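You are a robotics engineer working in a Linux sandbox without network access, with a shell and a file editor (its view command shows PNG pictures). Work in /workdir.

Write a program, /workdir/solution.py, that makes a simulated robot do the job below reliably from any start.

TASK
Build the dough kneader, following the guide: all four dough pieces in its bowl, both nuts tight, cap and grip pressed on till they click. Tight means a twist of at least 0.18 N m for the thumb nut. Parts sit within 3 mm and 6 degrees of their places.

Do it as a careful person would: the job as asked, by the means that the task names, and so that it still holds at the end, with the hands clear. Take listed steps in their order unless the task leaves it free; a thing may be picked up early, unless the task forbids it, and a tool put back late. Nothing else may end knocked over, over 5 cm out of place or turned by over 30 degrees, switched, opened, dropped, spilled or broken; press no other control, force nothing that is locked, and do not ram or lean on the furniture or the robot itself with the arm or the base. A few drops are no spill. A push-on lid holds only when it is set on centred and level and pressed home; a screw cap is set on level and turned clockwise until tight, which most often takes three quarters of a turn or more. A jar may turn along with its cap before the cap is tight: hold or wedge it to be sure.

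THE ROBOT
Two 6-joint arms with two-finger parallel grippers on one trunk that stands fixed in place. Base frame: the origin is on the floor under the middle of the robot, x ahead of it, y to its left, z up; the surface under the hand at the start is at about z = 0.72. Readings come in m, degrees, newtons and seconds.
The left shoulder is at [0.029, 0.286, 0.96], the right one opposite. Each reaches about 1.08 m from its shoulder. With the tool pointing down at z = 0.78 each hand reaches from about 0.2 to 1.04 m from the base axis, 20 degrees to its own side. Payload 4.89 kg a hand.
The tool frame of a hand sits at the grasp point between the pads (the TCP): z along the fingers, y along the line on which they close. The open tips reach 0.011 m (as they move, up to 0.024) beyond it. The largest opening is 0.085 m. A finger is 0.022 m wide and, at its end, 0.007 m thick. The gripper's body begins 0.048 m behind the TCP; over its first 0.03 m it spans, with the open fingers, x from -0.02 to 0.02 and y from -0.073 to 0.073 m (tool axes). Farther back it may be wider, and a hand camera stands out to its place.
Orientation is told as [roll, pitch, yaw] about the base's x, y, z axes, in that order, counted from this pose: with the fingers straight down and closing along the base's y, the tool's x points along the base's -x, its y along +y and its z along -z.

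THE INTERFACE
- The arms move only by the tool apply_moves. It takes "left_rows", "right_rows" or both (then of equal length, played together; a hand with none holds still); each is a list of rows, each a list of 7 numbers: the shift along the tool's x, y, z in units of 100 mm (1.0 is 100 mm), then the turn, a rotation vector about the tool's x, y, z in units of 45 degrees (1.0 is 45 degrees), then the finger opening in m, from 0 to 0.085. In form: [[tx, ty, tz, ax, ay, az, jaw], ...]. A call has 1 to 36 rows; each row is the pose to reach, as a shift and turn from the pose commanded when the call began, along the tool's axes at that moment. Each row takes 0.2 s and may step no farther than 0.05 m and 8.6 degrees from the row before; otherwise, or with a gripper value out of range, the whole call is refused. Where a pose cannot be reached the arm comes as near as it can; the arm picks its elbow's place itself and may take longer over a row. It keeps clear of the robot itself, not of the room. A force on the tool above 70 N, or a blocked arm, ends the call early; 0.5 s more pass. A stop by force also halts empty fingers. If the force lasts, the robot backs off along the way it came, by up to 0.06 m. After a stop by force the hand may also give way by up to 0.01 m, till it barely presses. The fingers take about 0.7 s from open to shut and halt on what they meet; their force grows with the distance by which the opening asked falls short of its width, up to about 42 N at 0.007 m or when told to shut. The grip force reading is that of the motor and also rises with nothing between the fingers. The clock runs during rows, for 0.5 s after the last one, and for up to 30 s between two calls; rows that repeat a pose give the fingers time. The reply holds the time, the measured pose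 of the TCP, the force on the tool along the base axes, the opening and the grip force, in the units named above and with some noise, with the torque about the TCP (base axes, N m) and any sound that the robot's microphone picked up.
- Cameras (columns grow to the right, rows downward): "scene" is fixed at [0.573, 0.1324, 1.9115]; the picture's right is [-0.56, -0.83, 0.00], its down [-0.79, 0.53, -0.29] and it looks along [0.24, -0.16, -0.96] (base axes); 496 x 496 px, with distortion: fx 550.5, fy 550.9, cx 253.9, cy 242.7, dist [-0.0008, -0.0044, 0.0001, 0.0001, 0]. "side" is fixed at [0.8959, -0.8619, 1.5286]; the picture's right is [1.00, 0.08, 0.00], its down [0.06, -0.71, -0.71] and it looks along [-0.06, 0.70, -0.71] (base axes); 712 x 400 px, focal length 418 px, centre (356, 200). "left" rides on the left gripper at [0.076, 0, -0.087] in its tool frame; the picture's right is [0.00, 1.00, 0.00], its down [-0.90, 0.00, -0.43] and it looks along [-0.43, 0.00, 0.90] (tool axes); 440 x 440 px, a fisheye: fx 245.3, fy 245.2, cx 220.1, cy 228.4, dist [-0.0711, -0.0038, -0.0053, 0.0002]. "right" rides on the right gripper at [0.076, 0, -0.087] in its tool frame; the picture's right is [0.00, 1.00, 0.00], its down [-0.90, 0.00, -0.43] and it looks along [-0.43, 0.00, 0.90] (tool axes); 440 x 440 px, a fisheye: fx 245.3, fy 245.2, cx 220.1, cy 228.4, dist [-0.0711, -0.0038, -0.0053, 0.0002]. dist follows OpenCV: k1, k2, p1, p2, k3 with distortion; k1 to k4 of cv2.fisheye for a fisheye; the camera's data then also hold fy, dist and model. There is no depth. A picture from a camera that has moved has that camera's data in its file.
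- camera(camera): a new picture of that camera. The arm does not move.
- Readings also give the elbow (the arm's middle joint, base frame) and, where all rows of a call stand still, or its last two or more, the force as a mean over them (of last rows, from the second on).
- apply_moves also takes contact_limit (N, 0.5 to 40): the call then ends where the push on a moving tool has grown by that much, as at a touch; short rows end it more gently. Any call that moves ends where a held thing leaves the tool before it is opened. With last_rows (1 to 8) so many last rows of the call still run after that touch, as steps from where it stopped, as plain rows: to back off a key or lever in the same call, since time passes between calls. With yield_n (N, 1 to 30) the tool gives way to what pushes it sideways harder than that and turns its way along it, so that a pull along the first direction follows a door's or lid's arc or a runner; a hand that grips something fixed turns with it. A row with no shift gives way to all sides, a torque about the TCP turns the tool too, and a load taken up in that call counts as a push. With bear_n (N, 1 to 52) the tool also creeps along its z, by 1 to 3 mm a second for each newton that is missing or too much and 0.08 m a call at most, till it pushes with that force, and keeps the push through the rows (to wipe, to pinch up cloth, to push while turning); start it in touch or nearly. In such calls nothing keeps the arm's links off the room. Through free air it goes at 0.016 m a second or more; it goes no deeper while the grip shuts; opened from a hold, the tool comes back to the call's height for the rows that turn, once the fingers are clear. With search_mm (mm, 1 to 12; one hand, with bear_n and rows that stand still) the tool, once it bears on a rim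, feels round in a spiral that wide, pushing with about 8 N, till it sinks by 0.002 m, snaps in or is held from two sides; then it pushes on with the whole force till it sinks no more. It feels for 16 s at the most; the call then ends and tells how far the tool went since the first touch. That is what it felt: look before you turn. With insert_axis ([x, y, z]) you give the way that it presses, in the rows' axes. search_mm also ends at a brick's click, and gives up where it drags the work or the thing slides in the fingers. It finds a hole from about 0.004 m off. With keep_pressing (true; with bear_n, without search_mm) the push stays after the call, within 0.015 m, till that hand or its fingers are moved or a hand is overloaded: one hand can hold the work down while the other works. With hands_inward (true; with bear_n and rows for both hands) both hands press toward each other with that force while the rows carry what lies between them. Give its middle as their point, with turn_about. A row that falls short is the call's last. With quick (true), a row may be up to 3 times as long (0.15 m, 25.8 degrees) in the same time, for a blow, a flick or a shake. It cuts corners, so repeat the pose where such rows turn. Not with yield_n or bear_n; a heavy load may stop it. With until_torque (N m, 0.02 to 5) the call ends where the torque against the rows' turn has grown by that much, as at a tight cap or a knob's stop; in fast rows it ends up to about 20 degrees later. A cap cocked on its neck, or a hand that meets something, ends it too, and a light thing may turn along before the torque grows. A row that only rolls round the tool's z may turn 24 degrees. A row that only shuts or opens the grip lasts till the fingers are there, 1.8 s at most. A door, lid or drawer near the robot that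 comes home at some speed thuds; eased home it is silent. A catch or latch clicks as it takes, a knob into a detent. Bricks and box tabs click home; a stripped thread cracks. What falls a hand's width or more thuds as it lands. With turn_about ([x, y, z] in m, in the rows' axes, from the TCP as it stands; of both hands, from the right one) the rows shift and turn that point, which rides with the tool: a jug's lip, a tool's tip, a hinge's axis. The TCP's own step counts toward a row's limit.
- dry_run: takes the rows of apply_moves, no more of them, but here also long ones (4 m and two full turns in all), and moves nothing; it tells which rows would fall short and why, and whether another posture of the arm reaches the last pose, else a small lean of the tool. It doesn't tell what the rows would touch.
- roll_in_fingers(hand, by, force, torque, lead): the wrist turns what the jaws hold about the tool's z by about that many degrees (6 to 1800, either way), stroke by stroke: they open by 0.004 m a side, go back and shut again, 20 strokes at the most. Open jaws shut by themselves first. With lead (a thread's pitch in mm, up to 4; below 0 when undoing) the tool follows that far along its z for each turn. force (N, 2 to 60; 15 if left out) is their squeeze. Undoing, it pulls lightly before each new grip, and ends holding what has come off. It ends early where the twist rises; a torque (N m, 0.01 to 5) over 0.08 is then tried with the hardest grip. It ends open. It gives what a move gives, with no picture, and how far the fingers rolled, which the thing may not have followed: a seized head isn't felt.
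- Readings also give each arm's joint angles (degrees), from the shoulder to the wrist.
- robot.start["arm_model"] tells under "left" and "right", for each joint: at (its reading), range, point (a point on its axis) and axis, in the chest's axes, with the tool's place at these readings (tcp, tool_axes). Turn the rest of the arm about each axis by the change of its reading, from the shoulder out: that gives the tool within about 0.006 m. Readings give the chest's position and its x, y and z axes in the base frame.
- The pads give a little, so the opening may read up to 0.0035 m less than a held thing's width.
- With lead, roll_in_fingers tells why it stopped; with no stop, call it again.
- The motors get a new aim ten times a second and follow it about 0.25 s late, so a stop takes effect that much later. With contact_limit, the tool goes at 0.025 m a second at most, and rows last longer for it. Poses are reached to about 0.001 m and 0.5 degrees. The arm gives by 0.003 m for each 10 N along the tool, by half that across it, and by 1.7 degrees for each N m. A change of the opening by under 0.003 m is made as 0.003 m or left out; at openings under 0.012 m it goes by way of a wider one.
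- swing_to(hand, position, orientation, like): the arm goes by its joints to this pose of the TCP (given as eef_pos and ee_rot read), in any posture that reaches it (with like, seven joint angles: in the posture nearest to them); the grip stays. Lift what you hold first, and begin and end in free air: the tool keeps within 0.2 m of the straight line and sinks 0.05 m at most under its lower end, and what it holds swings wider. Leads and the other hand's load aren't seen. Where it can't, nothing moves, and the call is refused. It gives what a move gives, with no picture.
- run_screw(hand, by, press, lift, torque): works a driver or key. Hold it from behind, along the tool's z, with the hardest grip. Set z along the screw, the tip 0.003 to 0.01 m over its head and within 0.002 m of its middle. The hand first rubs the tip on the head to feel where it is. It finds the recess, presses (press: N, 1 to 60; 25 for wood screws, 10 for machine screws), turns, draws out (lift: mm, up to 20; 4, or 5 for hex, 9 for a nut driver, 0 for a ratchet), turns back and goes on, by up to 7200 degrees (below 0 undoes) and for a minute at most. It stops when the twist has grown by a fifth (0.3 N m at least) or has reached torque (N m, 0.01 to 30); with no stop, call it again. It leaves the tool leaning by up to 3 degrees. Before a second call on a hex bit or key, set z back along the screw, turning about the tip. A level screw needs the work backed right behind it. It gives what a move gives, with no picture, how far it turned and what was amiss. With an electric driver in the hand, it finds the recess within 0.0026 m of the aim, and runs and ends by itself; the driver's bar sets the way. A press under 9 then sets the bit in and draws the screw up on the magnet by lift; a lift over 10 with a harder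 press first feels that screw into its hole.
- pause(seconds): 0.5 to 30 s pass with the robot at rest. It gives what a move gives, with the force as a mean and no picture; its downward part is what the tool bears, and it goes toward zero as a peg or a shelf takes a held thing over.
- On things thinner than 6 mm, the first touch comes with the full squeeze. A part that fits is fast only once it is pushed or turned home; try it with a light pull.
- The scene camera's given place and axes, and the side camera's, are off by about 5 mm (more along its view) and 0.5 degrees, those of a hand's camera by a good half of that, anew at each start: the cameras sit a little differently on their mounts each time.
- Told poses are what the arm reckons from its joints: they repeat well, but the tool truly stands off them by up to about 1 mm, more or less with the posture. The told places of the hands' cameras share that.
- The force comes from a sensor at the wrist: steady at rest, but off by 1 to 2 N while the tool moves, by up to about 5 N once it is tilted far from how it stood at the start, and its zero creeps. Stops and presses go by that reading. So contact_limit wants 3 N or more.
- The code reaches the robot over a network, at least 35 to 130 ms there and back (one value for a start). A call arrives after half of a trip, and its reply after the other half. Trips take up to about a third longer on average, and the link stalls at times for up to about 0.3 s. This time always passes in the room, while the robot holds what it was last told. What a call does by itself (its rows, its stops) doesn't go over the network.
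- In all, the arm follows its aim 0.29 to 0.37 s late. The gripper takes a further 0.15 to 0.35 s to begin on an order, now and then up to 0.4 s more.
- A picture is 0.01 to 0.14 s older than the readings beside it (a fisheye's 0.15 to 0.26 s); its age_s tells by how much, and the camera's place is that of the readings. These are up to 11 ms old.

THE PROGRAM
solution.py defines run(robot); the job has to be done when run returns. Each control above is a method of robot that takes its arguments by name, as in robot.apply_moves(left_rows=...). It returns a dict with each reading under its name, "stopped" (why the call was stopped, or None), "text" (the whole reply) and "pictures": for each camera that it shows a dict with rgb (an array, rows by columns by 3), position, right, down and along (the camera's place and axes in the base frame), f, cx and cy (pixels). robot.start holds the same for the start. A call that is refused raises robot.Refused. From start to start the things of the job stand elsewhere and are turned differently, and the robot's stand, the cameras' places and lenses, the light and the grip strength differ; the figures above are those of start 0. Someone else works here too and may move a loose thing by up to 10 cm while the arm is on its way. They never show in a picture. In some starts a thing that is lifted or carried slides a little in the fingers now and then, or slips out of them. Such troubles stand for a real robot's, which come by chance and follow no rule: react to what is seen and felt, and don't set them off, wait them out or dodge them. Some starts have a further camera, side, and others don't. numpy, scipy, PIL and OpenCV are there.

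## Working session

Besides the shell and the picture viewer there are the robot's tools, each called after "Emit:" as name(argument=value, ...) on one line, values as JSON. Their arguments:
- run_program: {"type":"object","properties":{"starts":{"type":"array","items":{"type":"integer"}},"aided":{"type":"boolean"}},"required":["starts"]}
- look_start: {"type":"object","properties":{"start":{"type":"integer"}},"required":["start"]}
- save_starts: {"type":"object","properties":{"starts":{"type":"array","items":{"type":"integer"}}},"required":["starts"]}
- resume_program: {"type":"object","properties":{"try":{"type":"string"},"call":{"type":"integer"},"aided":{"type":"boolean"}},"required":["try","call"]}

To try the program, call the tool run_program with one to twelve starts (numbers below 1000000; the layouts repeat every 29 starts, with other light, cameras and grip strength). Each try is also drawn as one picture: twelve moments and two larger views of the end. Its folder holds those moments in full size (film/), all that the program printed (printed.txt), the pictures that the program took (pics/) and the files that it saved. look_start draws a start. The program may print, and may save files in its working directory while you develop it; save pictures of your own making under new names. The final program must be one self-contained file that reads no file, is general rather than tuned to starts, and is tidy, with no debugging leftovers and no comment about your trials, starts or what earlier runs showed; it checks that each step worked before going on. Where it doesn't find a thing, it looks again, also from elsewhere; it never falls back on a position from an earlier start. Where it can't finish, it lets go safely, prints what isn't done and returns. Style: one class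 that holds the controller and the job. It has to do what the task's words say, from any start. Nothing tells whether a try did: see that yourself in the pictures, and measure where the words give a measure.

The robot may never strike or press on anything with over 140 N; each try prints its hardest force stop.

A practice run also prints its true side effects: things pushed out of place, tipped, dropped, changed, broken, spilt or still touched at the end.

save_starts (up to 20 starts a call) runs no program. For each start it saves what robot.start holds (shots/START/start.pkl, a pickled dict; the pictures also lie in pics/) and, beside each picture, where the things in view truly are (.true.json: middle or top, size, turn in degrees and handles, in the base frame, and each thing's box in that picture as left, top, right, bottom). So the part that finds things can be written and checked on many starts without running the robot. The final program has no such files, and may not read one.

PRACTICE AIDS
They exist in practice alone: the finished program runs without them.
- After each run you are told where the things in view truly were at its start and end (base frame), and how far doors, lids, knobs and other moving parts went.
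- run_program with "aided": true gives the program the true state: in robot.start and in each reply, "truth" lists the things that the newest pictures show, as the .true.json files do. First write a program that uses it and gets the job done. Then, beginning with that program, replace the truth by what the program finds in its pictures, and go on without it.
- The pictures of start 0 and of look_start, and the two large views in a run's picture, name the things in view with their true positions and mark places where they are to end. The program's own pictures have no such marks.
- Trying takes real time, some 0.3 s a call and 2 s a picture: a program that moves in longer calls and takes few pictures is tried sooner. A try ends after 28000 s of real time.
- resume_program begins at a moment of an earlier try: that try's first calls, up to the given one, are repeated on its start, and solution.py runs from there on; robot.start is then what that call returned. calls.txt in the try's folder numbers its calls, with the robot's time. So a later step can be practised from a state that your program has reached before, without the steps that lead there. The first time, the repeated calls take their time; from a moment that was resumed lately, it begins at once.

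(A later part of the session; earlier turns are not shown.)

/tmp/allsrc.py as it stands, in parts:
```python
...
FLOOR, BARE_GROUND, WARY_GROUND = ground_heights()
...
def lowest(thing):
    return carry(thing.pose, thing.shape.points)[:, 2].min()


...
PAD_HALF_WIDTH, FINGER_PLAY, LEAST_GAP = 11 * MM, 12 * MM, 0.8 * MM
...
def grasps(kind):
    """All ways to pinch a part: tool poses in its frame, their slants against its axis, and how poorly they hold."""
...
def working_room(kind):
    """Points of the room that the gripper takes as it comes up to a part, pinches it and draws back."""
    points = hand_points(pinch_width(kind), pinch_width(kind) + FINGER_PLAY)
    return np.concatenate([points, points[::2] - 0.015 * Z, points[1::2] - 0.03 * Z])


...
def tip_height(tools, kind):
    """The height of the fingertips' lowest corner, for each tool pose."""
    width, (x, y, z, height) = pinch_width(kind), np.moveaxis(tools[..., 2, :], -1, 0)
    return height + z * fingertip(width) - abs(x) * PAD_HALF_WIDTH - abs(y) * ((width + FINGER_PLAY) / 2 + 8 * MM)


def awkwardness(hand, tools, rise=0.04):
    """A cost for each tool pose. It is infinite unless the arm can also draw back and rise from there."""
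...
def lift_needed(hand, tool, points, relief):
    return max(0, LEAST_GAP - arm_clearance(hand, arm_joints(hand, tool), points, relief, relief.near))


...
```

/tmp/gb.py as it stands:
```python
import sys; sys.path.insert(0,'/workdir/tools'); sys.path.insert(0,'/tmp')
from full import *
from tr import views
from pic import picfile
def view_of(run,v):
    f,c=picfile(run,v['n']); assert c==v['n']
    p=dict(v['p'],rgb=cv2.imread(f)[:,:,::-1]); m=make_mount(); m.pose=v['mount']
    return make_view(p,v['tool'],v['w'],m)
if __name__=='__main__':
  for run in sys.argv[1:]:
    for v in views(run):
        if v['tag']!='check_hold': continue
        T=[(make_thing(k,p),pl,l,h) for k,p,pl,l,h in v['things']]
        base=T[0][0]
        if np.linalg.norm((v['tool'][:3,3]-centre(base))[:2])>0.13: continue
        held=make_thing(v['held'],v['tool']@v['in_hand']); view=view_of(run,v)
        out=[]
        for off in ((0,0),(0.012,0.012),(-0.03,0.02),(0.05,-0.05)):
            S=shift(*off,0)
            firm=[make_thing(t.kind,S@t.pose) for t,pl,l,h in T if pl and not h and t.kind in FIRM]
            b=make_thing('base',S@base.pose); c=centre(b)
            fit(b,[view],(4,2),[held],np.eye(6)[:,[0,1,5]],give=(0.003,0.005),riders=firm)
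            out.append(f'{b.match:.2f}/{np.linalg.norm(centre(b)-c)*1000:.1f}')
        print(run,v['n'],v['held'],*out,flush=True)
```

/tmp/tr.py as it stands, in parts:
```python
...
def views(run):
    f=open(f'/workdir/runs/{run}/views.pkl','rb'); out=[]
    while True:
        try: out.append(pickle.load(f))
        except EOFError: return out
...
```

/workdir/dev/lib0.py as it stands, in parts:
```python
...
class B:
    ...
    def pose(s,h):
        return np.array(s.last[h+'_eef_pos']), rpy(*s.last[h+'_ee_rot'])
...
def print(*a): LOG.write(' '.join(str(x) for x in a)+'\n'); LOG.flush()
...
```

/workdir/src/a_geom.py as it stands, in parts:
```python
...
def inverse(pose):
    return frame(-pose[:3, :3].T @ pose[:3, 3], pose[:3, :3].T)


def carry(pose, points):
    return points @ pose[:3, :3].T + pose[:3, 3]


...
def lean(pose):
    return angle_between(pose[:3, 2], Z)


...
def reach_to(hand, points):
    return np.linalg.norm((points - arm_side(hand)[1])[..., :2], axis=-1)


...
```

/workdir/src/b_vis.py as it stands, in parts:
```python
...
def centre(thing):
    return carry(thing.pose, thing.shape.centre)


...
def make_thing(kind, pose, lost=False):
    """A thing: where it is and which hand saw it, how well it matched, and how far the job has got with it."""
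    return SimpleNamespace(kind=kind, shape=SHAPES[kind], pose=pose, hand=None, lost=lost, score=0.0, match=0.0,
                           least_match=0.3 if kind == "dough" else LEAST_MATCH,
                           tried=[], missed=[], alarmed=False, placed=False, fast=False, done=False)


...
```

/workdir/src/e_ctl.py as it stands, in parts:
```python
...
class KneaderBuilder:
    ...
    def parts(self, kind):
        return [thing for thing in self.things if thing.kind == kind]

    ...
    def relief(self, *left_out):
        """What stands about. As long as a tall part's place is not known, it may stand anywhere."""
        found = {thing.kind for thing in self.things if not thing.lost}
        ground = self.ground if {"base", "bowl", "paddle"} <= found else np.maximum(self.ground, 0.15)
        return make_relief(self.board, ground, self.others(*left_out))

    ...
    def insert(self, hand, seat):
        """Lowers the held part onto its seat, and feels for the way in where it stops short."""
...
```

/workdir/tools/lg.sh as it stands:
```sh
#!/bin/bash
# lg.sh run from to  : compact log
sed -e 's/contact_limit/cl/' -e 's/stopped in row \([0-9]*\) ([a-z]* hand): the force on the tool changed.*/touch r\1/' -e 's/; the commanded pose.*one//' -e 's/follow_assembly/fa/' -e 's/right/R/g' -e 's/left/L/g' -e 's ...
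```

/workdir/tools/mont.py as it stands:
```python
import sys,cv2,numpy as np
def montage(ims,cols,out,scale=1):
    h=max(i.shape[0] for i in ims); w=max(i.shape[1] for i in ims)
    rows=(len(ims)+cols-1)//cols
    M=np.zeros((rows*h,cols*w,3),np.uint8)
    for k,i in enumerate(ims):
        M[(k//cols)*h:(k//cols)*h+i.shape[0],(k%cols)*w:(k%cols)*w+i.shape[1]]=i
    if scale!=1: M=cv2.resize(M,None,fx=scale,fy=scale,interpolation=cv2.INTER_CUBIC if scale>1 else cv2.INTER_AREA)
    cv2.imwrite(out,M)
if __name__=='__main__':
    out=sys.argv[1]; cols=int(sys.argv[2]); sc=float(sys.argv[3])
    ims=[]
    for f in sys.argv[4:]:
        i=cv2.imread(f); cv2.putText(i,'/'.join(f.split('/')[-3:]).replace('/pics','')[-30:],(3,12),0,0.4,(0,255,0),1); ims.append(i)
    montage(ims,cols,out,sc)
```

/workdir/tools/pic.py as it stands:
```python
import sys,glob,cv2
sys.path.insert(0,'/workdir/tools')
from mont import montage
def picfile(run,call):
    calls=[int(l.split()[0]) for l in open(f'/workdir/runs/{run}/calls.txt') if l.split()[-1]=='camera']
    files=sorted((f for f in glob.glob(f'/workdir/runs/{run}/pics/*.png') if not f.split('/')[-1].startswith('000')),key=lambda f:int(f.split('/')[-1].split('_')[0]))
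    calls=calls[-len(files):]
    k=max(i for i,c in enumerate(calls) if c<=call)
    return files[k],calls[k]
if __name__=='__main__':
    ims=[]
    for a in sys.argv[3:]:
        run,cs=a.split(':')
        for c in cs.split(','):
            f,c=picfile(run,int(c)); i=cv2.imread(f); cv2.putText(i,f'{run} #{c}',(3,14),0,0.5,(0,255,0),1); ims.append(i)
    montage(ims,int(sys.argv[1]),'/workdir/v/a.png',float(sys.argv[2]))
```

```bash
cd /workdir; n=$(grep -n "SETBACK" runs/032_start137/log.txt | head -1 | cut -d: -f1); sed -n "$((n-8)),$((n+10))p" runs/032_start137/log.txt | cut -c1-240; cat tools/full.py /tmp/tr.py
```

```text
  > follow_assembly right nut
     fit follow_assembly base match 0.64 score 3997 moved [-0.6 -0.0 -0.0] rot [-0.2  0.2  0.2]
  inspect right nut placed True 0.68 at [615.3 -50.0 862.1] lean 0.6 yaw 23 | minus truth [-0.7 -1.0 1.1] tilt 1 yaw 30.0
  in_place nut True [ 0.7 -0.9  0.6] fast True
== advance nut call 379 t 1012 cpu 118 pics 110
  > locate nut
   views till # 385
  inspect right nut  True 0.54 at [1005.7 -348.8 734.5] lean 89.4 yaw 84 | minus truth [-1.3 -0.8 1.5] tilt 90 yaw 83.0
  SETBACK there is no way to take hold of the nut
== advance nut call 385 t 1024 cpu 121 pics 113
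  > locate nut
   views till # 391
  inspect right nut  True 0.49 at [1005.7 -348.7 734.6] lean 89.1 yaw 84 | minus truth [-1.3 -0.7 1.6] tilt 90 yaw 83.0
  SETBACK there is no way to take hold of the nut
   high views till # 441
  found base 0.58 [719.2 -69.4 797.8] 0 
  found bowl 0.46 [720.7 -68.1 787.8] 1 
  found bar 0.67 [721.3 -68.5 848.4] 1 
  found paddle 0.54 [720.5 -67.3 819.7] 1 
import sys,pickle,json,glob,time,numpy as np,cv2
sys.path.insert(0,'/workdir/tools')
from mont import montage
import os
src=''.join(open(f).read() for f in sorted(glob.glob('/workdir/src/*.py')))
name=f'fullsrc{os.getpid()}'
open(f'/tmp/{name}.py','w').write(src); sys.path.insert(0,'/tmp')
exec(f'from {name} import *')
M=sys.modules[name]
import atexit; atexit.register(lambda: os.remove(f'/tmp/{name}.py'))
def tool_of(r,h): return frame(r[h+'_eef_pos'],Rotation.from_euler('xyz',r[h+'_ee_rot'],degrees=True).as_matrix())@TOOL_DOWN
def draw(view,things,scale=2,box=None,others=True):
    im=cv2.resize(view.image.clip(0,255).astype(np.uint8)[:,:,::-1],None,fx=scale,fy=scale,interpolation=cv2.INTER_CUBIC)
    for t in things:
        sh=outline(t,camera_pose(view)[:3,3],[o for o in things if o is not t and o.kind!='board'] if others else ())
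        if len(sh)==0: continue
        px=project(view,carry(t.pose,t.shape.points[sh])); px=px[in_picture(view,px)]
        for p in (px+.5)*scale-.5: 
            im[int(round(p[1])),int(round(p[0]))]=(0,255,0)
            if scale<=2: im[int(round(p[1]))+1,int(round(p[0]))]=(0,255,0)
    if box is not None:
        c=(project(view,box[0])*scale).astype(int); r=box[1]
        im=cv2.copyMakeBorder(im,r,r,r,r,0); c=np.clip(c,0,440*scale); im=im[c[1]:c[1]+2*r,c[0]:c[0]+2*r]
    return im
import pickle,sys
def views(run):
    f=open(f'/workdir/runs/{run}/views.pkl','rb'); out=[]
    while True:
        try: out.append(pickle.load(f))
        except EOFError: return out
if __name__=='__main__':
  for run in sys.argv[2:]:
    print(run); last=None
    for v in views(run):
        s=[(t['name'][-6:],[round(1000*c) for c in t['centre']],t['tilt'],t['yaw']) for t in v['truth'] or [] if t['name'] in sys.argv[1].split(',') and t['centre'][2]>0.79]
        if s!=last and len(s)>=2: print(v['n'],v['tag'],s); last=s
```

```bash
cd /workdir; tools/lg.sh 032_start143 "== advance cap" "high views" | head -60; grep -n "cap" runs/032_start143/log.txt | grep -E "inspect|SETBACK|TRUTH" | cut -c1-170 | head -50
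```

```text
== advance cap call 515 t 1435 cpu 159 pics 150
  > locate cap
   views till # 521
  inspect R cap  True 0.63 at [739.6 -571.2 727.7] lean 0.0 yaw 1 | minus truth [-0.4 -1.2 0.7] tilt 0 yaw -56.0
  > pick R cap
   # 523 camera
  > glance cap
     fit glance cap match 0.66 score 49 moved [0.1 0.3 0.0] rot [ 0. -0.  0.]
   # 524 1459s R=18 cl=5 [739.8 -571.2 766.9] [0.1, 0.0, -44.4] F [-1.8, -0.1, 0.8] w 33.9 f 0.0  
   # 525 1461s R=6 cl=5 [740.0 -571.0 747.6] [0.1, 0.0, -44.4] F [-1.5, -0.2, 0.9] w 33.9 f 0.0  
   # 526 1462s R=3 cl=3 [739.4 -571.8 745.6] [0.1, 0.0, -44.4] F [-1.5, -0.2, 0.7] w 33.9 f 0.1  
   # 527 1464s R=4 [739.4 -571.7 745.7] [-0.4, 0.2, -44.4] F [-1.5, -0.2, 0.7] w 21.8 f 41.0  
   # 528 1466s R=5 cl=20 [739.4 -571.8 760.7] [-0.4, 0.2, -44.4] F [-1.1, 0.0, -0.4] w 21.8 f 40.8  
  > insert R
  > check_hold R
   # 531 camera
     fit check_hold cap match 0.04 score -17 moved [0.0 -0.0 0.0] rot [-0. -0.  0.]
     fit check_hold cap match 0.20 score -4 moved [-1.0 0.5 -0.7] rot [-0.8 -0.8  0. ]
     fit check_hold cap match 0.24 score -1 moved [-0.2 0.1 -0.2] rot [-0.2 -0.2  0. ]
     fit check_hold cap match 0.23 score -2 moved [0.5 -0.3 0.4] rot [ 0.4  0.4 -0. ]
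     fit check_hold cap match 0.14 score -10 moved [-0.3 0.1 -0.1] rot [ 0.3  0.3 -0. ]
  > glance base
     fit glance base match 0.65 score 1203 moved [0.3 -0.2 0.0] rot [-0.   0.   0.1]
     held at [821.7 -101.5 912.2] lean 0.4 yaw 15 | minus truth [-0.3 -0.5 -44.8] tilt 2 yaw -47.0
   # 532 1474s R=2 cl=5 [821.2 -100.5 930.2] [-0.3, 0.3, -30.0] F [-1.2, -0.6, 0.5] w 19.2 f 32.7  
   # 533 1476s R=5 cl=4 [821.6 -101.4 919.8] [-0.3, 0.3, -30.4] F [-1.4, -0.4, 0.8] w 19.2 f 32.8  
   # 534 1478s R=12 cl=4 [822.0 -100.1 910.4] [-0.3, 0.3, -29.9] F [-1.3, -0.6, 1.2] w 19.2 f 32.3 STOP touch r11
   # 535 1482s R=12 bear_n=26 [822.2 -99.9 909.9] [-0.1, 0.0, -29.9] F [-3.3, 1.1, 25.1] w 19.2 f 32.7  
   # 536 1484s R=8 [822.4 -100.3 910.2] [-0.5, 0.3, -29.9] F [-1.4, -0.3, 4.2] w 18.9 f 32.8  
  > let_go R
     TRUTH moved cap [41.0 0.0 -173.0] to [864.0 -100.0 764.0] 82.0 85
   # 537 1486s R=4 [822.4 -100.3 910.4] [-0.6, 0.4, -30.0] F [-1.2, -0.3, 0.2] w 33.6 f 0.0  
   # 538 1488s R=5 [821.9 -100.5 929.7] [-0.6, 0.4, -30.0] F [-1.3, -0.4, -0.3] w 33.6 f 0.1  
== advance cap call 538 t 1488 cpu 162 pics 155
  > locate cap
   views till # 544
  > fa R cap
     fit fa base match 0.64 score 3931 moved [0.2 0.0 0.2] rot [0.2 0.  0.1]
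  inspect R cap placed False 0.63 at [822.6 -100.4 892.4] lean 0.3 yaw 15 | minus truth [-41.4 -0.4 128.4] tilt 85 yaw 82.0
579:  inspect right cap  True 0.63 at [739.6 -571.2 727.7] lean 0.0 yaw 1 | minus truth [-0.4 -1.2 0.7] tilt 0 yaw -56.0
606:     TRUTH moved cap [41.0 0.0 -173.0] to [864.0 -100.0 764.0] 82.0 85
614:  inspect right cap placed False 0.63 at [822.6 -100.4 892.4] lean 0.3 yaw 15 | minus truth [-41.4 -0.4 128.4] tilt 85 yaw 82.0
617:  inspect left cap  False 0.63 at [833.6 75.6 742.8] lean 90.2 yaw -88 | minus truth [-30.4 175.6 -21.2] tilt 85 yaw 82.0
619:  inspect left cap  False 0.63 at [834.2 30.8 739.6] lean 91.4 yaw -92 | minus truth [-29.8 130.8 -24.4] tilt 85 yaw 82.0
621:  inspect right cap  False 0.63 at [830.1 -250.5 738.9] lean 88.9 yaw -89 | minus truth [-33.9 -150.5 -25.1] tilt 85 yaw 82.0
626:  inspect right cap placed False 0.63 at [821.6 -100.7 891.8] lean 0.2 yaw 90 | minus truth [-42.4 -0.7 127.8] tilt 85 yaw 82.0
629:  inspect left cap  False 0.63 at [621.0 533.3 732.9] lean 80.9 yaw -95 | minus truth [-243.0 633.3 -31.1] tilt 85 yaw 82.0
631:  inspect left cap  False 0.63 at [508.0 483.1 733.5] lean 79.3 yaw 178 | minus truth [-356.0 583.1 -30.5] tilt 85 yaw 82.0
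633:  inspect left cap  True 0.39 at [565.3 536.7 729.5] lean 76.8 yaw -91 | minus truth [-298.7 636.7 -34.5] tilt 85 yaw 82.0
638:  SETBACK the cap seems to have moved
642:  inspect left cap  False 0.39 at [565.3 536.7 729.5] lean 76.8 yaw -91 | minus truth [-298.7 636.7 -34.5] tilt 85 yaw 82.0
645:  inspect left cap  True 0.36 at [726.6 402.5 724.5] lean 88.6 yaw 86 | minus truth [-137.4 502.5 -39.5] tilt 85 yaw 82.0
656:  SETBACK the fingers missed the cap
675:  inspect left cap  True 0.34 at [599.1 447.5 725.8] lean 91.4 yaw -7 | minus truth [-264.9 547.5 -38.2] tilt 85 yaw 82.0
680:  SETBACK the cap seems to have moved
684:  inspect left cap  False 0.34 at [599.1 447.5 725.8] lean 91.4 yaw -7 | minus truth [-264.9 547.5 -38.2] tilt 85 yaw 82.0
687:  inspect left cap  True 0.37 at [622.2 444.3 733.2] lean 89.3 yaw -8 | minus truth [-241.8 544.3 -30.8] tilt 85 yaw 82.0
698:  SETBACK the fingers missed the cap
702:  inspect left cap  False 0.37 at [622.2 444.3 733.2] lean 89.3 yaw -8 | minus truth [-241.8 544.3 -30.8] tilt 85 yaw 82.0
705:  inspect left cap  True 0.35 at [681.5 465.3 728.0] lean 72.6 yaw -94 | minus truth [-182.5 565.3 -36.0] tilt 85 yaw 82.0
716:  SETBACK the fingers missed the cap
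735:  inspect left cap  False 0.38 at [566.3 420.4 733.6] lean 70.2 yaw -108 | minus truth [-297.7 520.4 -30.4] tilt 85 yaw 82.0
738:  inspect left cap  False 0.38 at [651.9 472.3 726.9] lean 76.9 yaw 90 | minus truth [-212.1 572.3 -37.1] tilt 85 yaw 82.0
740:  inspect left cap  True 0.40 at [680.4 555.0 728.1] lean 77.8 yaw -91 | minus truth [-183.6 655.0 -35.9] tilt 85 yaw 82.0
751:  SETBACK the fingers missed the cap
755:  inspect left cap  False 0.40 at [680.4 555.0 728.1] lean 77.8 yaw -91 | minus truth [-183.6 655.0 -35.9] tilt 85 yaw 82.0
758:  inspect left cap  False 0.40 at [647.7 466.8 727.0] lean 107.4 yaw -5 | minus truth [-216.3 566.8 -37.0] tilt 85 yaw 82.0
760:  inspect left cap  False 0.40 at [679.2 499.0 728.1] lean 92.5 yaw -89 | minus truth [-184.8 599.0 -35.9] tilt 85 yaw 82.0
762:  inspect left cap  False 0.40 at [648.0 551.6 729.3] lean 61.9 yaw 169 | minus truth [-216.0 651.6 -34.7] tilt 85 yaw 82.0
768:  inspect right cap placed False 0.40 at [821.7 -101.0 891.8] lean 0.2 yaw 90 | minus truth [-42.3 -1.0 127.8] tilt 85 yaw 82.0
771:  inspect left cap  True 0.30 at [596.8 531.5 729.8] lean 77.6 yaw -102 | minus truth [-267.2 631.5 -34.2] tilt 85 yaw 82.0
776:  SETBACK the cap seems to have moved
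780:  inspect left cap  True 0.31 at [595.4 534.5 729.8] lean 76.3 yaw 87 | minus truth [-268.6 634.5 -34.2] tilt 85 yaw 82.0
791:  SETBACK the fingers missed the cap
810:  inspect left cap  True 0.35 at [594.9 447.6 734.6] lean 88.6 yaw -9 | minus truth [-269.1 547.6 -29.4] tilt 85 yaw 82.0
821:  SETBACK the fingers missed the cap
825:  inspect left cap  False 0.35 at [594.9 447.6 734.6] lean 88.6 yaw -9 | minus truth [-269.1 547.6 -29.4] tilt 85 yaw 82.0
828:  inspect left cap  False 0.35 at [720.7 367.3 733.2] lean 72.3 yaw 84 | minus truth [-143.3 467.3 -30.8] tilt 85 yaw 82.0
830:  inspect left cap  True 0.31 at [648.7 463.9 728.5] lean 110.7 yaw -86 | minus truth [-215.3 563.9 -35.5] tilt 85 yaw 82.0
835:  SETBACK the cap seems to have moved
839:  inspect left cap  False 0.31 at [648.7 463.9 728.5] lean 110.7 yaw -86 | minus truth [-215.3 563.9 -35.5] tilt 85 yaw 82.0
842:  inspect left cap  False 0.31 at [647.6 465.1 726.8] lean 106.7 yaw -4 | minus truth [-216.4 565.1 -37.2] tilt 85 yaw 82.0
844:  inspect left cap  False 0.31 at [678.3 496.6 728.6] lean 98.5 yaw -89 | minus truth [-185.7 596.6 -35.4] tilt 85 yaw 82.0
846:  inspect left cap  False 0.31 at [647.1 547.8 730.8] lean 64.6 yaw 170 | minus truth [-216.9 647.8 -33.2] tilt 85 yaw 82.0
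852:  inspect right cap placed False 0.31 at [821.6 -100.9 891.5] lean 0.3 yaw 90 | minus truth [-42.4 -0.9 127.5] tilt 85 yaw 82.0
855:  inspect left cap  True 0.29 at [737.8 509.9 727.0] lean 65.7 yaw -175 | minus truth [-126.2 609.9 -37.0] tilt 85 yaw 82.0
866:  SETBACK the fingers missed the cap
885:  inspect left cap  False 0.42 at [530.0 372.6 732.1] lean 66.4 yaw -100 | minus truth [-334.0 472.6 -31.9] tilt 85 yaw 82.0
888:  inspect left cap  False 0.42 at [592.7 423.4 724.4] lean 88.6 yaw 81 | minus truth [-271.3 523.4 -39.6] tilt 85 yaw 82.0
```

```bash
cd /workdir; tools/lg.sh 032_start139 "== advance paddle" "== advance dough" | grep -E "inspect|in_place|TRUTH|held" ; tools/lg.sh 032_start139 "" "" | grep -E "TRUTH moved (paddle|dough)|inspect . (dough placed|crank|bush|cap)|in_place (crank|dough)" | cut -c1-160;  tools/lg.sh 032_start139 "== advance crank" "== advance cap" | sed -n '/> insert/,$p' | cut -c1-190
```

```text
  inspect R paddle  True 0.51 at [915.7 -375.1 798.1] lean 0.3 yaw 90 | minus truth [-1.3 -0.1 1.1] tilt 0 yaw -90.0
     held at [819.6 -149.0 892.1] lean 0.5 yaw 90 | minus truth [-1.4 0.0 1.1] tilt 0 yaw -90.0
  inspect R paddle placed True 0.52 at [820.9 -149.7 820.6] lean 0.0 yaw 90 | minus truth [-1.1 0.3 -0.4] tilt 0 yaw -90.0
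  in_place paddle True [ 1.  -0.4  0.4] fast False
  inspect R dough placed True 0.68 at [792.7 -178.3 765.9] lean 0.2 yaw -125 | minus truth [-0.3 -0.3 -3.1] tilt 0 yaw -53.0
  in_place dough True  fast False
  inspect L dough placed True 0.36 at [795.6 -127.0 769.5] lean 0.8 yaw 135 | minus truth [0.6 1.0 0.5] tilt 0 yaw -96.0
  in_place dough True  fast False
  inspect L dough placed True 0.55 at [836.7 -182.4 770.7] lean 1.1 yaw -85 | minus truth [-21.3 -33.4 1.7] tilt 0 yaw 169.0
  in_place dough True  fast False
  inspect L dough placed True 0.53 at [829.3 -106.5 769.3] lean 1.4 yaw 75 | minus truth [-7.7 -0.5 -3.7] tilt 78 yaw 129.0
  in_place dough True  fast False
  inspect R bush  True 0.67 at [685.9 -494.4 740.1] lean 0.0 yaw -0 | minus truth [-1.1 -0.4 1.1] tilt 0 yaw -162.0
  inspect R bush placed True 0.66 at [821.7 -148.8 854.9] lean 0.8 yaw 30 | minus truth [-1.3 0.2 0.9] tilt 0 yaw -129.0
  inspect R crank  True 0.53 at [684.9 -231.0 747.4] lean 0.6 yaw 98 | minus truth [-1.1 0.0 0.4] tilt 0 yaw 98.0
  inspect R crank placed True 0.67 at [824.2 -182.2 881.8] lean 6.7 yaw -84 | minus truth [-0.8 -0.2 0.8] tilt 7 yaw -84.0
  in_place crank True [1.5 1.4 6.8] fast False
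  inspect R cap  True 0.64 at [690.8 -622.1 728.2] lean 0.0 yaw -0 | minus truth [-1.2 -0.1 1.2] tilt 0 yaw 28.0
  inspect R cap placed True 0.65 at [821.5 -148.8 890.6] lean 0.5 yaw 61 | minus truth [-0.5 0.2 0.6] tilt 1 yaw 87.0
  inspect R cap placed True 0.66 at [821.1 -149.3 889.2] lean 0.9 yaw 61 | minus truth [-0.9 -0.3 0.2] tilt 0 yaw 88.0
  > insert R
  > check_hold R
   # 451 camera
     fit check_hold crank match 0.18 score -38 moved [-0.0 0.1 0.0] rot [0. 0. 0.]
     fit check_hold crank match 0.29 score 24 moved [-0.0 0.6 -1.2] rot [0.  1.3 0. ]
     fit check_hold crank match 0.25 score 1 moved [-0.0 0.5 0.1] rot [0.  3.3 0. ]
     fit check_hold crank match 0.32 score 37 moved [-0.0 0.1 0.0] rot [0.1 8.3 0.1]
     fit check_hold crank match 0.35 score 59 moved [-0.0 0.9 -1.0] rot [0.  1.8 0. ]
  > glance base
     fit glance base match 0.52 score 455 moved [0.0 -0.2 0.0] rot [-0.   0.   0.1]
     held at [823.2 -179.3 923.2] lean 0.4 yaw -89 | minus truth [0.2 -0.3 0.2] tilt 1 yaw -90.0
   # 452 1345s R=2 cl=5 [822.3 -148.3 931.6] [0.4, 0.5, 90.4] F [-0.6, 1.3, -1.6] w 26.1 f 37.9  
   # 453 1347s R=5 cl=4 [822.0 -148.5 920.7] [-0.3, 0.5, 90.4] F [-0.7, 1.1, -1.2] w 26.1 f 37.6  
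   # 454 1350s R=22 cl=4 [822.1 -148.4 905.3] [-0.3, 0.5, 90.4] F [-1.1, 1.5, -0.4] w 26.1 f 37.6 STOP touch r14
  > check_hold R
   # 455 camera
     fit check_hold crank match 0.29 score 22 moved [-0.0 0.1 0.0] rot [0. 0. 0.]
     fit check_hold crank match 0.40 score 83 moved [0.0 0.7 -1.1] rot [0.  0.9 0. ]
     fit check_hold crank match 0.40 score 88 moved [-0.0 0.6 0.9] rot [0.  1.7 0. ]
     fit check_hold crank match 0.36 score 55 moved [-0.0 0.2 0.1] rot [0.1 7.7 0.1]
     fit check_hold crank match 0.37 score 67 moved [-0.0 0.8 -0.3] rot [0.  1.4 0. ]
     held at [822.7 -178.3 894.8] lean 1.4 yaw -89 | minus truth [0.7 -0.3 -1.2] tilt 1 yaw -90.0
   # 456 1359s R=12 bear_n=8 search_mm=4 [822.2 -150.1 893.3] [-0.4, -0.5, 90.5] F [-0.5, 1.7, 0.6] w 26.1 f 37.9 STOP stopped in row 12 (R hand): it sank and bears again, or is held from tw
   # 457 1360s R=2 cl=8 [822.2 -150.0 893.3] [-0.5, -0.5, 89.5] F [-0.5, 1.6, -1.0] w 26.1 f 37.7  
  > let_go R
     TRUTH moved crank [3.0 -2.0 -3.0] to [825.0 -182.0 881.0] -84.0 7
   # 458 1363s R=4 [822.2 -149.9 893.2] [-0.5, -0.5, 89.5] F [-0.6, 1.7, -1.1] w 38.4 f 0.1  
   # 459 1364s R=4 [822.3 -150.1 912.5] [-0.5, -0.5, 89.5] F [-0.2, 1.3, -0.9] w 38.4 f 0.1  
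== advance crank call 459 t 1364 cpu 140 pics 132
  > locate crank
   views till # 465
  > fa R crank
     fit fa base match 0.57 score 2756 moved [0.1 -0.2 -0.1] rot [-0.1 -0.1  0. ]
     fit fa paddle match 0.31 score 62 moved [-0.2 0.1 -0.1] rot [ 0.5 -0.3  0.1]
     fit fa bush match 0.32 score 16 moved [-0.0 -0.4 0.2] rot [ 0.1 -0.1 -0. ]
  inspect R crank placed True 0.67 at [824.2 -182.2 881.8] lean 6.7 yaw -84 | minus truth [-0.8 -0.2 0.8] tilt 7 yaw -84.0
  in_place crank True [1.5 1.4 6.8] fast False
```

```bash
cd /workdir; n=$(grep -n "nut placed False" runs/032_start144/log.txt | head -1 | cut -d: -f1); tools/lg.sh 032_start144 "" "" | sed -n "$((n-30)),$((n+30))p" | cut -c1-200; echo ......; tools/lg.sh 032_start144 "" "" | grep -B4 -A5 "SETBACK" | cut -c1-200
```

```text
   # 346 788s R=3 cl=3 [622.3 -411.9 747.2] [0.1, 0.0, -13.9] F [0.1, 1.0, 0.2] w 39.6 f 0.0  
   # 347 790s R=4 [622.3 -412.0 747.3] [0.1, 0.0, -13.9] F [-0.2, 1.0, 0.6] w 27.3 f 31.8  
   # 348 792s R=5 cl=20 [622.3 -412.0 761.5] [0.1, 0.0, -13.9] F [0.0, 0.3, -0.7] w 27.3 f 31.6  
  > insert R
  > check_hold R
   # 350 camera
     fit check_hold nut match 0.65 score 74 moved [0.1 0.0 0.0] rot [0. 0. 0.]
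     fit check_hold nut match 0.71 score 84 moved [0.2 0.0 0.4] rot [-0.  -0.8 -0. ]
     fit check_hold nut match 0.63 score 70 moved [1.3 0.3 1.5] rot [-0. -0. -0.]
     fit check_hold nut match 0.25 score -0 moved [-1.6 -0.4 -1.0] rot [-0.  -3.2 -0. ]
     fit check_hold nut match 0.32 score 13 moved [-0.5 -0.1 -0.3] rot [-0.  -0.5 -0. ]
  > glance base
     fit glance base match 0.52 score 325 moved [0.6 -0.0 0.0] rot [ 0.  -0.   0.1]
     held at [642.7 -105.0 883.3] lean 2.9 yaw 15 | minus truth [-0.3 0.0 0.3] tilt 3 yaw 125.0
   # 351 798s R=2 cl=5 [642.1 -105.8 900.9] [-1.0, -2.6, 14.2] F [0.2, 0.5, 0.0] w 26.8 f 31.8  
   # 352 800s R=5 cl=4 [642.7 -105.9 890.4] [-0.5, -2.7, 14.2] F [0.5, 0.9, 0.0] w 26.8 f 32.4  
   # 353 802s R=14 cl=4 [643.0 -105.7 881.6] [-0.6, -2.8, 14.1] F [-0.3, 1.4, 0.6] w 26.8 f 31.6 STOP touch r8
  > tighten R nut
   # 354 856s hand=R by=720 lead=1.25 torque=0.26 [644.7 -105.6 881.9] [-0.3, -2.5, 15.0] F [0.1, 0.8, -0.3] w 40.7 f 0.1  fingers rolled: 720.0 | strokes: 6
   # 355 911s hand=R by=720 lead=1.25 torque=0.26 [644.7 -106.0 883.1] [0.5, -2.1, 14.5] F [0.2, 1.0, 0.2] w 40.7 f 0.0  fingers rolled: 720.0 | strokes: 6
   # 356 967s hand=R by=720 lead=1.25 torque=0.26 [644.5 -106.2 883.4] [1.0, -1.9, 14.0] F [0.0, 1.3, 0.0] w 40.7 f 0.1  fingers rolled: 720.0 | strokes: 6
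   # 357 981s hand=R by=720 lead=1.25 torque=0.26 [644.5 -106.2 883.6] [1.2, -1.6, 2.4] F [0.5, 1.0, 0.3] w 40.7 f 0.0 STOP the twist at the wrist rose to the torque asked for fingers rolled: 7.0 | st
   # 358 983s R=4 [644.5 -106.2 883.5] [1.2, -1.6, 2.4] F [0.4, 1.1, 0.5] w 40.7 f 0.0  
   # 359 984s R=5 [643.0 -106.5 908.2] [1.2, -1.6, 2.4] F [0.5, 0.9, -0.5] w 40.7 f 0.1  
== advance nut call 359 t 984 cpu 119 pics 108
  > locate nut
   views till # 365
  > fa R nut
     fit fa base match 0.61 score 3215 moved [-1.0 -0.6 0.4] rot [-0.1 -0.1  0.1]
     fit fa paddle match 0.41 score 228 moved [-0.0 0.2 -0.2] rot [ 0.   0.1 -0.5]
  inspect R nut placed False 0.69 at [644.8 -106.5 866.4] lean 2.0 yaw 3 | minus truth [-0.2 -0.5 10.4] tilt 3 yaw 115.0
   high views till # 373
   views till # 379
  inspect R nut  False 0.69 at [804.8 -254.0 743.5] lean 36.5 yaw -36 | minus truth [159.8 -148.0 -112.5] tilt 3 yaw 115.0
   views till # 386
  inspect R nut  False 0.69 at [747.5 -212.6 730.4] lean 77.7 yaw 92 | minus truth [102.5 -106.6 -125.6] tilt 3 yaw 115.0
   views till # 392
  inspect R nut  False 0.69 at [500.6 -115.1 728.4] lean 25.4 yaw 0 | minus truth [-144.4 -9.1 -127.6] tilt 3 yaw 115.0
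  > find_on_seat nut
   views till # 398
  > fa R nut
     fit fa base match 0.62 score 3277 moved [-0.1 -0.0 -0.3] rot [-0. -0. -0.]
     fit fa paddle match 0.42 score 239 moved [0.1 -0.1 -0.1] rot [ 0.1  0.1 -0.3]
  inspect R nut placed True 0.68 at [644.3 -106.1 857.0] lean 3.4 yaw 15 | minus truth [-0.7 -0.1 1.0] tilt 3 yaw 115.0
  in_place nut True [0.7 0.4 0.5] fast False
  > fasten R nut
   # 400 1082s R=5 cl=5 [642.3 -106.9 895.1] [-0.8, -2.7, 14.7] F [0.6, 1.2, 0.4] w 40.0 f 0.0  
   # 401 1085s R=8 cl=5 [643.3 -106.0 876.0] [-0.8, -2.7, 14.7] F [0.2, 1.4, 0.3] w 40.0 f 0.0  
  > tighten R nut
   # 402 1098s hand=R by=720 lead=1.25 torque=0.26 [643.0 -105.7 876.1] [-0.1, -2.6, 0.2] F [0.1, 0.4, 0.3] w 42.9 f 0.0 STOP the twist at the wrist rose to the torque asked for fingers rolled: 8.0 | 
   # 403 1099s R=4 [643.0 -105.7 876.1] [-0.1, -2.6, 0.2] F [0.2, 0.6, 0.2] w 40.0 f 0.0  
   # 404 1101s R=5 [642.2 -105.7 901.0] [-0.1, -2.6, 0.2] F [0.3, 1.0, -0.6] w 40.0 f 0.1  
== advance nut call 404 t 1101 cpu 136 pics 127
  > locate nut
   views till # 410
  > fa R nut
     fit fa base match 0.61 score 3265 moved [0.1 -0.2 0.0] rot [-0.1  0.   0.1]
     fit fa paddle match 0.41 score 228 moved [-0.0 -0.0 -0.1] rot [-0.   0.  -0.4]
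  inspect R nut placed True 0.69 at [644.3 -106.3 857.2] lean 3.4 yaw 1 | minus truth [-0.7 -0.3 1.2] tilt 3 yaw 112.0
  in_place nut True [0.5 0.5 0.6] fast True
== advance nut call 410 t 1113 cpu 137 pics 130
......
     fit check_hold nut match 0.08 score -29 moved [-0.5 0.1 -0.7] rot [-0.   0.5  0. ]
     fit check_hold nut match 0.21 score -8 moved [-0.8 0.2 -0.7] rot [ 0.  -2.3 -0. ]
     held at [624.0 -410.0 749.6] lean 0.1 yaw -15 | minus truth [-1.0 -0.0 1.6] tilt 0 yaw -82.0
   # 426 1147s R=2 cl=5 [621.7 -411.2 769.4] [0.5, -14.7, -15.1] F [0.3, 1.5, -0.1] w 0.0 f 25.9 STOP stopped in row 2 (R hand): the held thing L the tool 
  SETBACK the part slipped out of the fingers
== advance nut call 426 t 1147 cpu 139 pics 135
  > locate nut
   high views till # 434
   views till # 440
  inspect R nut  True 0.69 at [608.2 -409.8 733.4] lean 45.3 yaw -107 | minus truth [-0.8 -0.8 1.4] tilt 45 yaw -90.0
--
   # 606 1732s R=4 [807.5 -402.0 769.0] [-0.2, 0.0, -16.0] F [0.0, 0.2, 0.6] w 26.4 f 32.0  
   # 607 1734s R=5 cl=20 [807.7 -401.9 783.9] [-0.2, 0.0, -16.0] F [-0.1, 0.7, -0.7] w 26.4 f 31.6  
  > insert R
   # 608 1737s R=14 [824.1 -167.6 914.7] [-0.8, -2.0, 4.9] F [-0.7, 0.7, 0.3] w 0.0 f 25.4 STOP stopped in row 10 (R hand): the held thing L the tool 
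  SETBACK the part slipped out of the fingers
== advance grip call 608 t 1737 cpu 175 pics 185
  > locate grip
   high views till # 616
   views till # 622
  inspect R grip  True 0.37 at [691.7 -246.3 732.2] lean 87.6 yaw -100 | minus truth [-0.3 0.7 0.2] tilt 85 yaw -89.0
```

```bash
cd /workdir; grep -h "in_place crank" runs/03[02]_*/log.txt; for r in runs/03[02]_*; do grep -h "inspect .* dough placed" $r/log.txt | sed -e 's/.*placed \(True\|False\) \([0-9.]*\).*minus truth \(\[[^]]*\]\) tilt \([0-9]*\).*/\2 \3 \4/' | tr '\n' ';'; echo; done
```

```text
  in_place crank True [0.2 1.  5.6] fast False
  in_place crank True [1.2 1.4 6.2] fast False
  in_place crank True [1.2 1.9 5.7] fast False
  in_place crank True [0.3 2.  5.6] fast False
  in_place crank True [1.  1.9 7.5] fast False
  in_place crank True [1.5 2.  6.2] fast False
  in_place crank True [0.7 1.1 6.4] fast False
  in_place crank True [1.2 1.3 5.3] fast False
  in_place crank True [1.4 2.2 6.9] fast False
  in_place crank True [1.1 2.5 6. ] fast False
  in_place crank True [1.5 1.4 6.8] fast False
  in_place crank True [0.7 2.2 6.3] fast False
  in_place crank True [1.3 1.3 5.8] fast False
  in_place crank True [0.9 2.  5.3] fast False
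0.57 [0.1 -0.8 0.4] 1;0.61 [-0.6 0.2 -0.1] 1;0.65 [-1.0 -0.4 -0.1] 1;0.58 [-1.2 0.1 0.8] 1;
0.58 [0.4 0.1 -0.0] 3;0.46 [1.0 0.3 0.4] 3;0.49 [-0.1 -0.9 1.2] 3;0.49 [0.4 -0.4 -0.1] 3;
0.41 [1.0 -0.2 -2.9] 3;0.57 [1.3 -0.6 0.5] 3;0.43 [0.3 0.7 -1.1] 3;0.41 [1.3 -0.7 -0.3] 3;
0.53 [2.1 -0.0 -3.1] 3;0.54 [2.5 -0.3 -3.2] 3;0.45 [2.0 -0.0 -2.7] 3;0.45 [2.3 0.0 -3.4] 3;
0.55 [0.1 0.6 -1.6] 0;0.49 [0.1 1.0 -0.9] 0;0.58 [-0.8 -0.1 -1.9] 0;0.60 [0.4 0.3 -2.6] 0;
0.54 [1.1 0.3 -5.0] 0;0.66 [1.8 0.8 -6.4] 0;0.54 [-2.3 -0.5 0.4] 0;0.60 [2.5 -0.7 -2.4] 0;
0.57 [0.3 0.3 0.0] 1;0.44 [0.1 -0.2 -0.3] 1;0.53 [1.1 0.3 -1.3] 1;0.60 [0.8 1.8 0.5] 1;
0.60 [0.3 -0.3 -1.2] 0;0.54 [1.6 0.4 -3.0] 0;0.57 [1.0 1.2 -4.8] 0;0.39 [1.8 0.9 -2.5] 0;
0.61 [1.7 0.4 0.1] 0;0.70 [-0.6 0.2 -0.2] 0;0.64 [-0.7 -1.1 -2.3] 0;0.60 [4.8 -7.4 2.9] 0;
0.53 [0.0 -0.8 1.2] 1;0.43 [0.6 1.4 1.1] 1;0.47 [1.0 -0.6 -1.0] 1;0.36 [0.3 -1.7 2.4] 1;
0.51 [1.2 -0.7 -1.8] 0;0.59 [0.9 0.6 -4.3] 0;0.43 [2.0 -0.7 -4.4] 0;0.63 [0.3 2.0 -2.0] 0;
0.68 [-0.3 -0.3 -3.1] 0;0.36 [0.6 1.0 0.5] 0;0.55 [-21.3 -33.4 1.7] 0;0.53 [-7.7 -0.5 -3.7] 78;
0.55 [0.7 0.6 -1.1] 0;0.56 [0.9 0.8 -1.7] 0;0.56 [0.7 0.5 -1.2] 0;0.66 [-0.4 -0.3 -1.6] 0;
0.65 [-0.5 -1.4 -2.5] 0;0.58 [0.0 -0.1 0.1] 0;0.51 [-0.8 -0.4 1.2] 0;0.65 [-1.9 -1.1 0.4] 0;
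0.43 [1.0 0.5 -3.1] 3;0.56 [5.0 -1.5 0.3] 3;0.45 [-0.2 0.4 -1.2] 3;0.34 [2.2 -1.8 -2.7] 3;
```

```bash
cd /workdir; python - <<'E'
import sys; sys.path.insert(0,'/tmp')
from tr import views
last=None
for v in views('032_start139'):
    T=v['truth'] or []
    s=[(t['name'][-6:],t['yaw'],t['tilt']) for t in T if t['name'] in('dough paddle','crank arm') and t['centre'][2]>0.8]+[([round(1000*c) for c in t['centre']],t['tilt']) for t in T if t['name']=='dough piece' and t['centre'][2]>0.76]
    if s!=last and v['n']>150: print(v['n'],v['held'],s, 'belief', [round(float(__import__('numpy').degrees(__import__('numpy').arctan2(p[1,0],p[0,0])))) for k,p,*_ in v['things'] if k=='paddle'])
    last=s
E
```

```text
156 None [('paddle', -90.0, 0), ([793, -178, 769], 0)] belief [90]
191 dough [('paddle', -90.0, 0), ([792, -122, 930], 10), ([793, -178, 769], 0)] belief [90]
199 None [('paddle', -90.0, 0), ([795, -128, 769], 0), ([793, -178, 769], 0)] belief [90]
223 dough [('paddle', -90.0, 0), ([848, -121, 932], 50), ([795, -128, 769], 0), ([793, -178, 769], 0)] belief [90]
231 None [('paddle', -90.0, 0), ([858, -149, 769], 0), ([795, -128, 769], 0), ([793, -178, 769], 0)] belief [90]
255 dough [('paddle', -90.0, 0), ([858, -149, 769], 0), ([848, -122, 935], 20), ([795, -128, 769], 0), ([793, -178, 769], 0)] belief [90]
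266 None [('paddle', -80.0, 0), ([861, -156, 769], 0), ([837, -106, 773], 78), ([795, -127, 769], 0), ([793, -178, 769], 0)] belief [90]
333 None [('paddle', -80.0, 0), ([861, -156, 769], 0), ([837, -106, 773], 78), ([794, -127, 769], 0), ([793, -178, 769], 0)] belief [91]
431 None [('paddle', -80.0, 1), ([861, -156, 769], 0), ([837, -106, 773], 78), ([794, -127, 769], 0), ([793, -178, 769], 0)] belief [91]
451 crank [('paddle', -80.0, 1), ('nk arm', -90.0, 1), ([861, -156, 769], 0), ([837, -106, 773], 78), ([794, -127, 769], 0), ([793, -178, 769], 0)] belief [91]
461 None [('paddle', -84.0, 1), ('nk arm', -84.0, 7), ([861, -156, 769], 0), ([840, -107, 773], 78), ([794, -127, 769], 0), ([793, -178, 769], 0)] belief [90]
490 None [('paddle', -84.0, 0), ('nk arm', -84.0, 5), ([861, -156, 769], 0), ([839, -107, 773], 78), ([794, -127, 769], 0), ([793, -178, 769], 0)] belief [90]
506 None [('paddle', -83.0, 0), ('nk arm', -83.0, 1), ([861, -156, 769], 0), ([840, -107, 773], 78), ([794, -127, 769], 0), ([793, -178, 769], 0)] belief [90]
578 None [('paddle', -83.0, 0), ('nk arm', -83.0, 2), ([861, -156, 769], 0), ([840, -107, 773], 78), ([794, -127, 769], 0), ([793, -178, 769], 0)] belief [90]
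601 None [('paddle', -83.0, 1), ('nk arm', -83.0, 2), ([861, -156, 769], 0), ([840, -107, 773], 78), ([794, -127, 769], 0), ([793, -178, 769], 0)] belief [90]
```

```bash
cd /workdir; cat > /tmp/n1.py <<'E'
import sys; sys.path.insert(0,'/tmp')
from gb import *
class R: start={}
V=views('032_start137'); v=next(v for v in V if v['n']>=391)
b=KneaderBuilder(R); b.board=make_thing('board',v['board']); b.things=[make_thing(k,p) for k,p,*_ in v['things']]
for t,(k,p,pl,l,h) in zip(b.things,v['things']): t.placed=t.done=pl
part=[t for t in b.parts('nut') if not t.placed][0]
print(centre(part), carry(inverse(b.board.pose),centre(part)), lean(part.pose), part.pose[:3,2].round(2), reach_to('right',centre(part)), lowest(part))
for t in b.things: print(t.kind, carry(inverse(b.board.pose),centre(t)).round(3))
poses,widths,slants,costs=grasps('nut'); picks=part.pose@poses
hand='right'
for b.ground,name in ((WARY_GROUND,'wary'),(BARE_GROUND,'bare'),(FLOOR,'floor')):
  rel=b.relief(part)
  for tilt in (50,60,70):
    aw=awkwardness(hand,picks,most_tilt=tilt); ok=np.isfinite(aw); ok2=ok&(tip_height(picks,widths)>lowest(part)+LEAST_GAP)
    L=np.array([lift_needed(hand,picks[g],working_room(widths[g]),rel) for g in np.flatnonzero(ok2)])
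    print(name,tilt,ok.sum(),ok2.sum(),(L==0).sum(),np.sort(L)[:5].round(4))
E
OMP_NUM_THREADS=1 python /tmp/n1.py
```

```text
[ 1.00566185 -0.34878277  0.73450689] [ 0.18387078 -0.24743946  0.01450689] 89.3551340947159 [ 0.99 -0.11  0.01] 0.9483397191858537 0.7205824709049363
base [-0.103  0.031  0.078]
bowl [-0.102  0.033  0.068]
bar [-0.101  0.032  0.128]
paddle [-0.102  0.033  0.1  ]
dough [-0.12   0.069  0.045]
dough [-0.084  0.004  0.045]
dough [-0.068  0.056  0.046]
dough [-0.132  0.015  0.048]
crank [-0.186 -0.133  0.016]
nut [-0.207  0.051  0.142]
nut [ 0.184 -0.247  0.015]
bush [-0.245 -0.282  0.011]
cap [-0.114 -0.44   0.017]
grip [0.019 0.372 0.021]
wary 50 1049 133 0 [0.0044 0.0052 0.0056 0.0057 0.0057]
wary 60 1666 147 0 [0.0044 0.0052 0.0056 0.0057 0.0057]
wary 70 3015 173 0 [0.0044 0.0052 0.0056 0.0057 0.0057]
bare 50 1049 133 0 [0.0044 0.0052 0.0056 0.0057 0.0057]
bare 60 1666 147 0 [0.0044 0.0052 0.0056 0.0057 0.0057]
bare 70 3015 173 0 [0.0044 0.0052 0.0056 0.0057 0.0057]
floor 50 1049 133 91 [0. 0. 0. 0. 0.]
floor 60 1666 147 91 [0. 0. 0. 0. 0.]
floor 70 3015 173 91 [0. 0. 0. 0. 0.]
```

View /workdir/runs/032_start137/film.png

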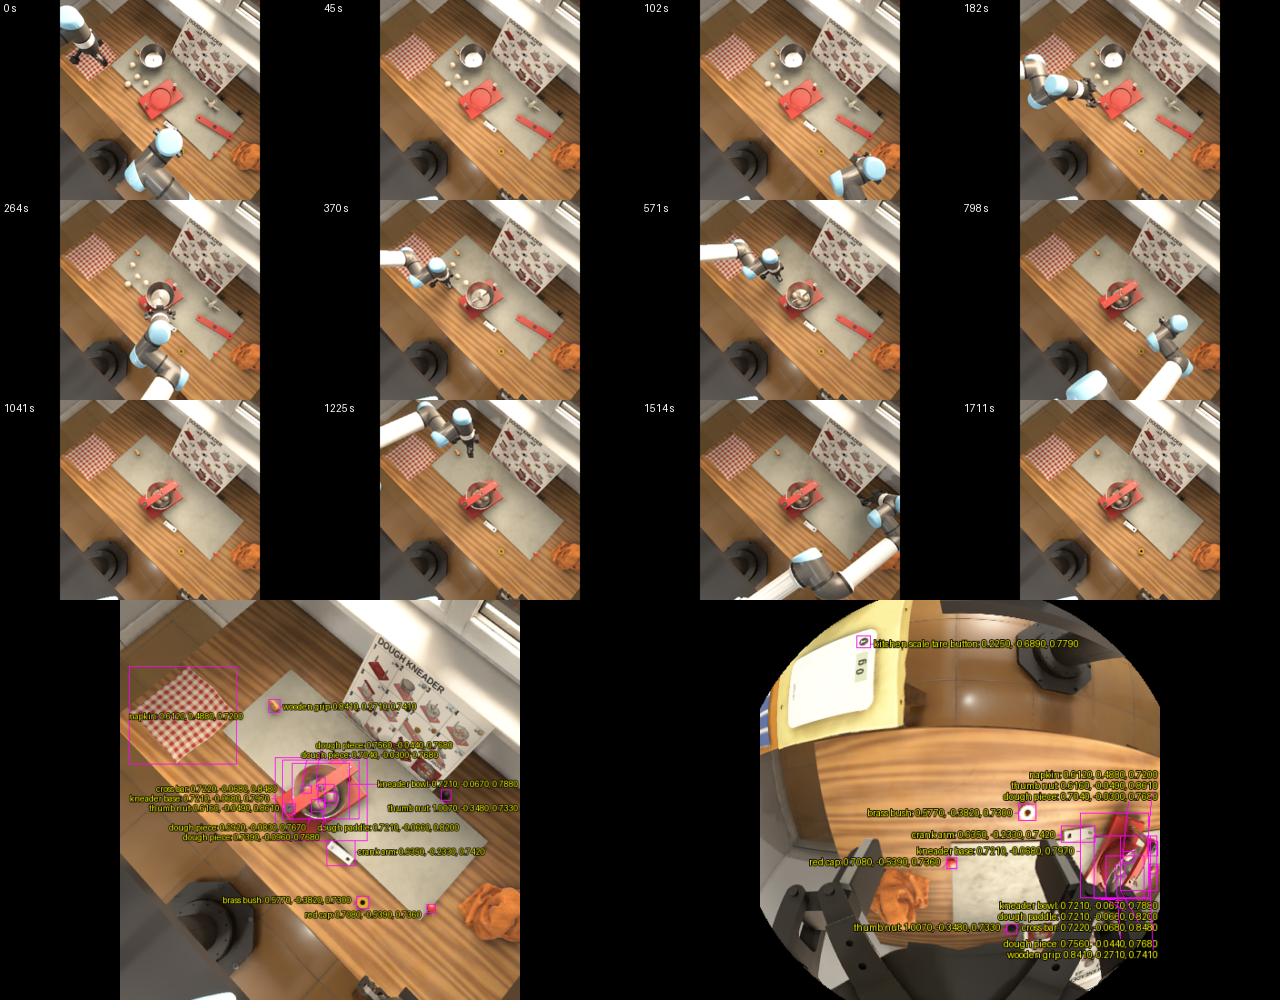

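```bash
cd /workdir; ls shots | head -40; ls shots/0 shots/0/pics 2>/dev/null; cat shots/*/pics/*.true.json shots/*/*.true.json 2>/dev/null | python -c "
import sys,re,collections
print(collections.Counter(re.findall(r'\"name\": \"([^\"]*)\"',sys.stdin.read())))"; ls start0/pics v | head -30
```

```text
0
1
10
11
12
13
14
15
16
17
18
19
2
20
21
22
23
24
25
26
27
28
3
4
5
6
7
8
9
shots/0:
pics
start.pkl

shots/0/pics:
000_left.json
000_left.png
000_left.true.json
000_right.json
000_right.png
000_right.true.json
000_scene.json
000_scene.png
000_scene.true.json
000_side.json
000_side.png
000_side.true.json
Counter({'dough piece': 464, 'thumb nut': 232, 'kneader base': 116, 'kneader bowl': 116, 'dough paddle': 116, 'cross bar': 116, 'brass bush': 116, 'crank arm': 116, 'red cap': 116, 'wooden grip': 116, 'orange t-shirt': 12, 'napkin': 4})
start0/pics:
000_left.json
000_left.png
000_right.json
000_right.png
000_scene.json
000_scene.png
000_side.json
000_side.png

v:
a.png
b.png
c.png
d.png
m.png
m_bush.png
m_cap.png
m_dough.png
m_grip.png
m_nut.png
```

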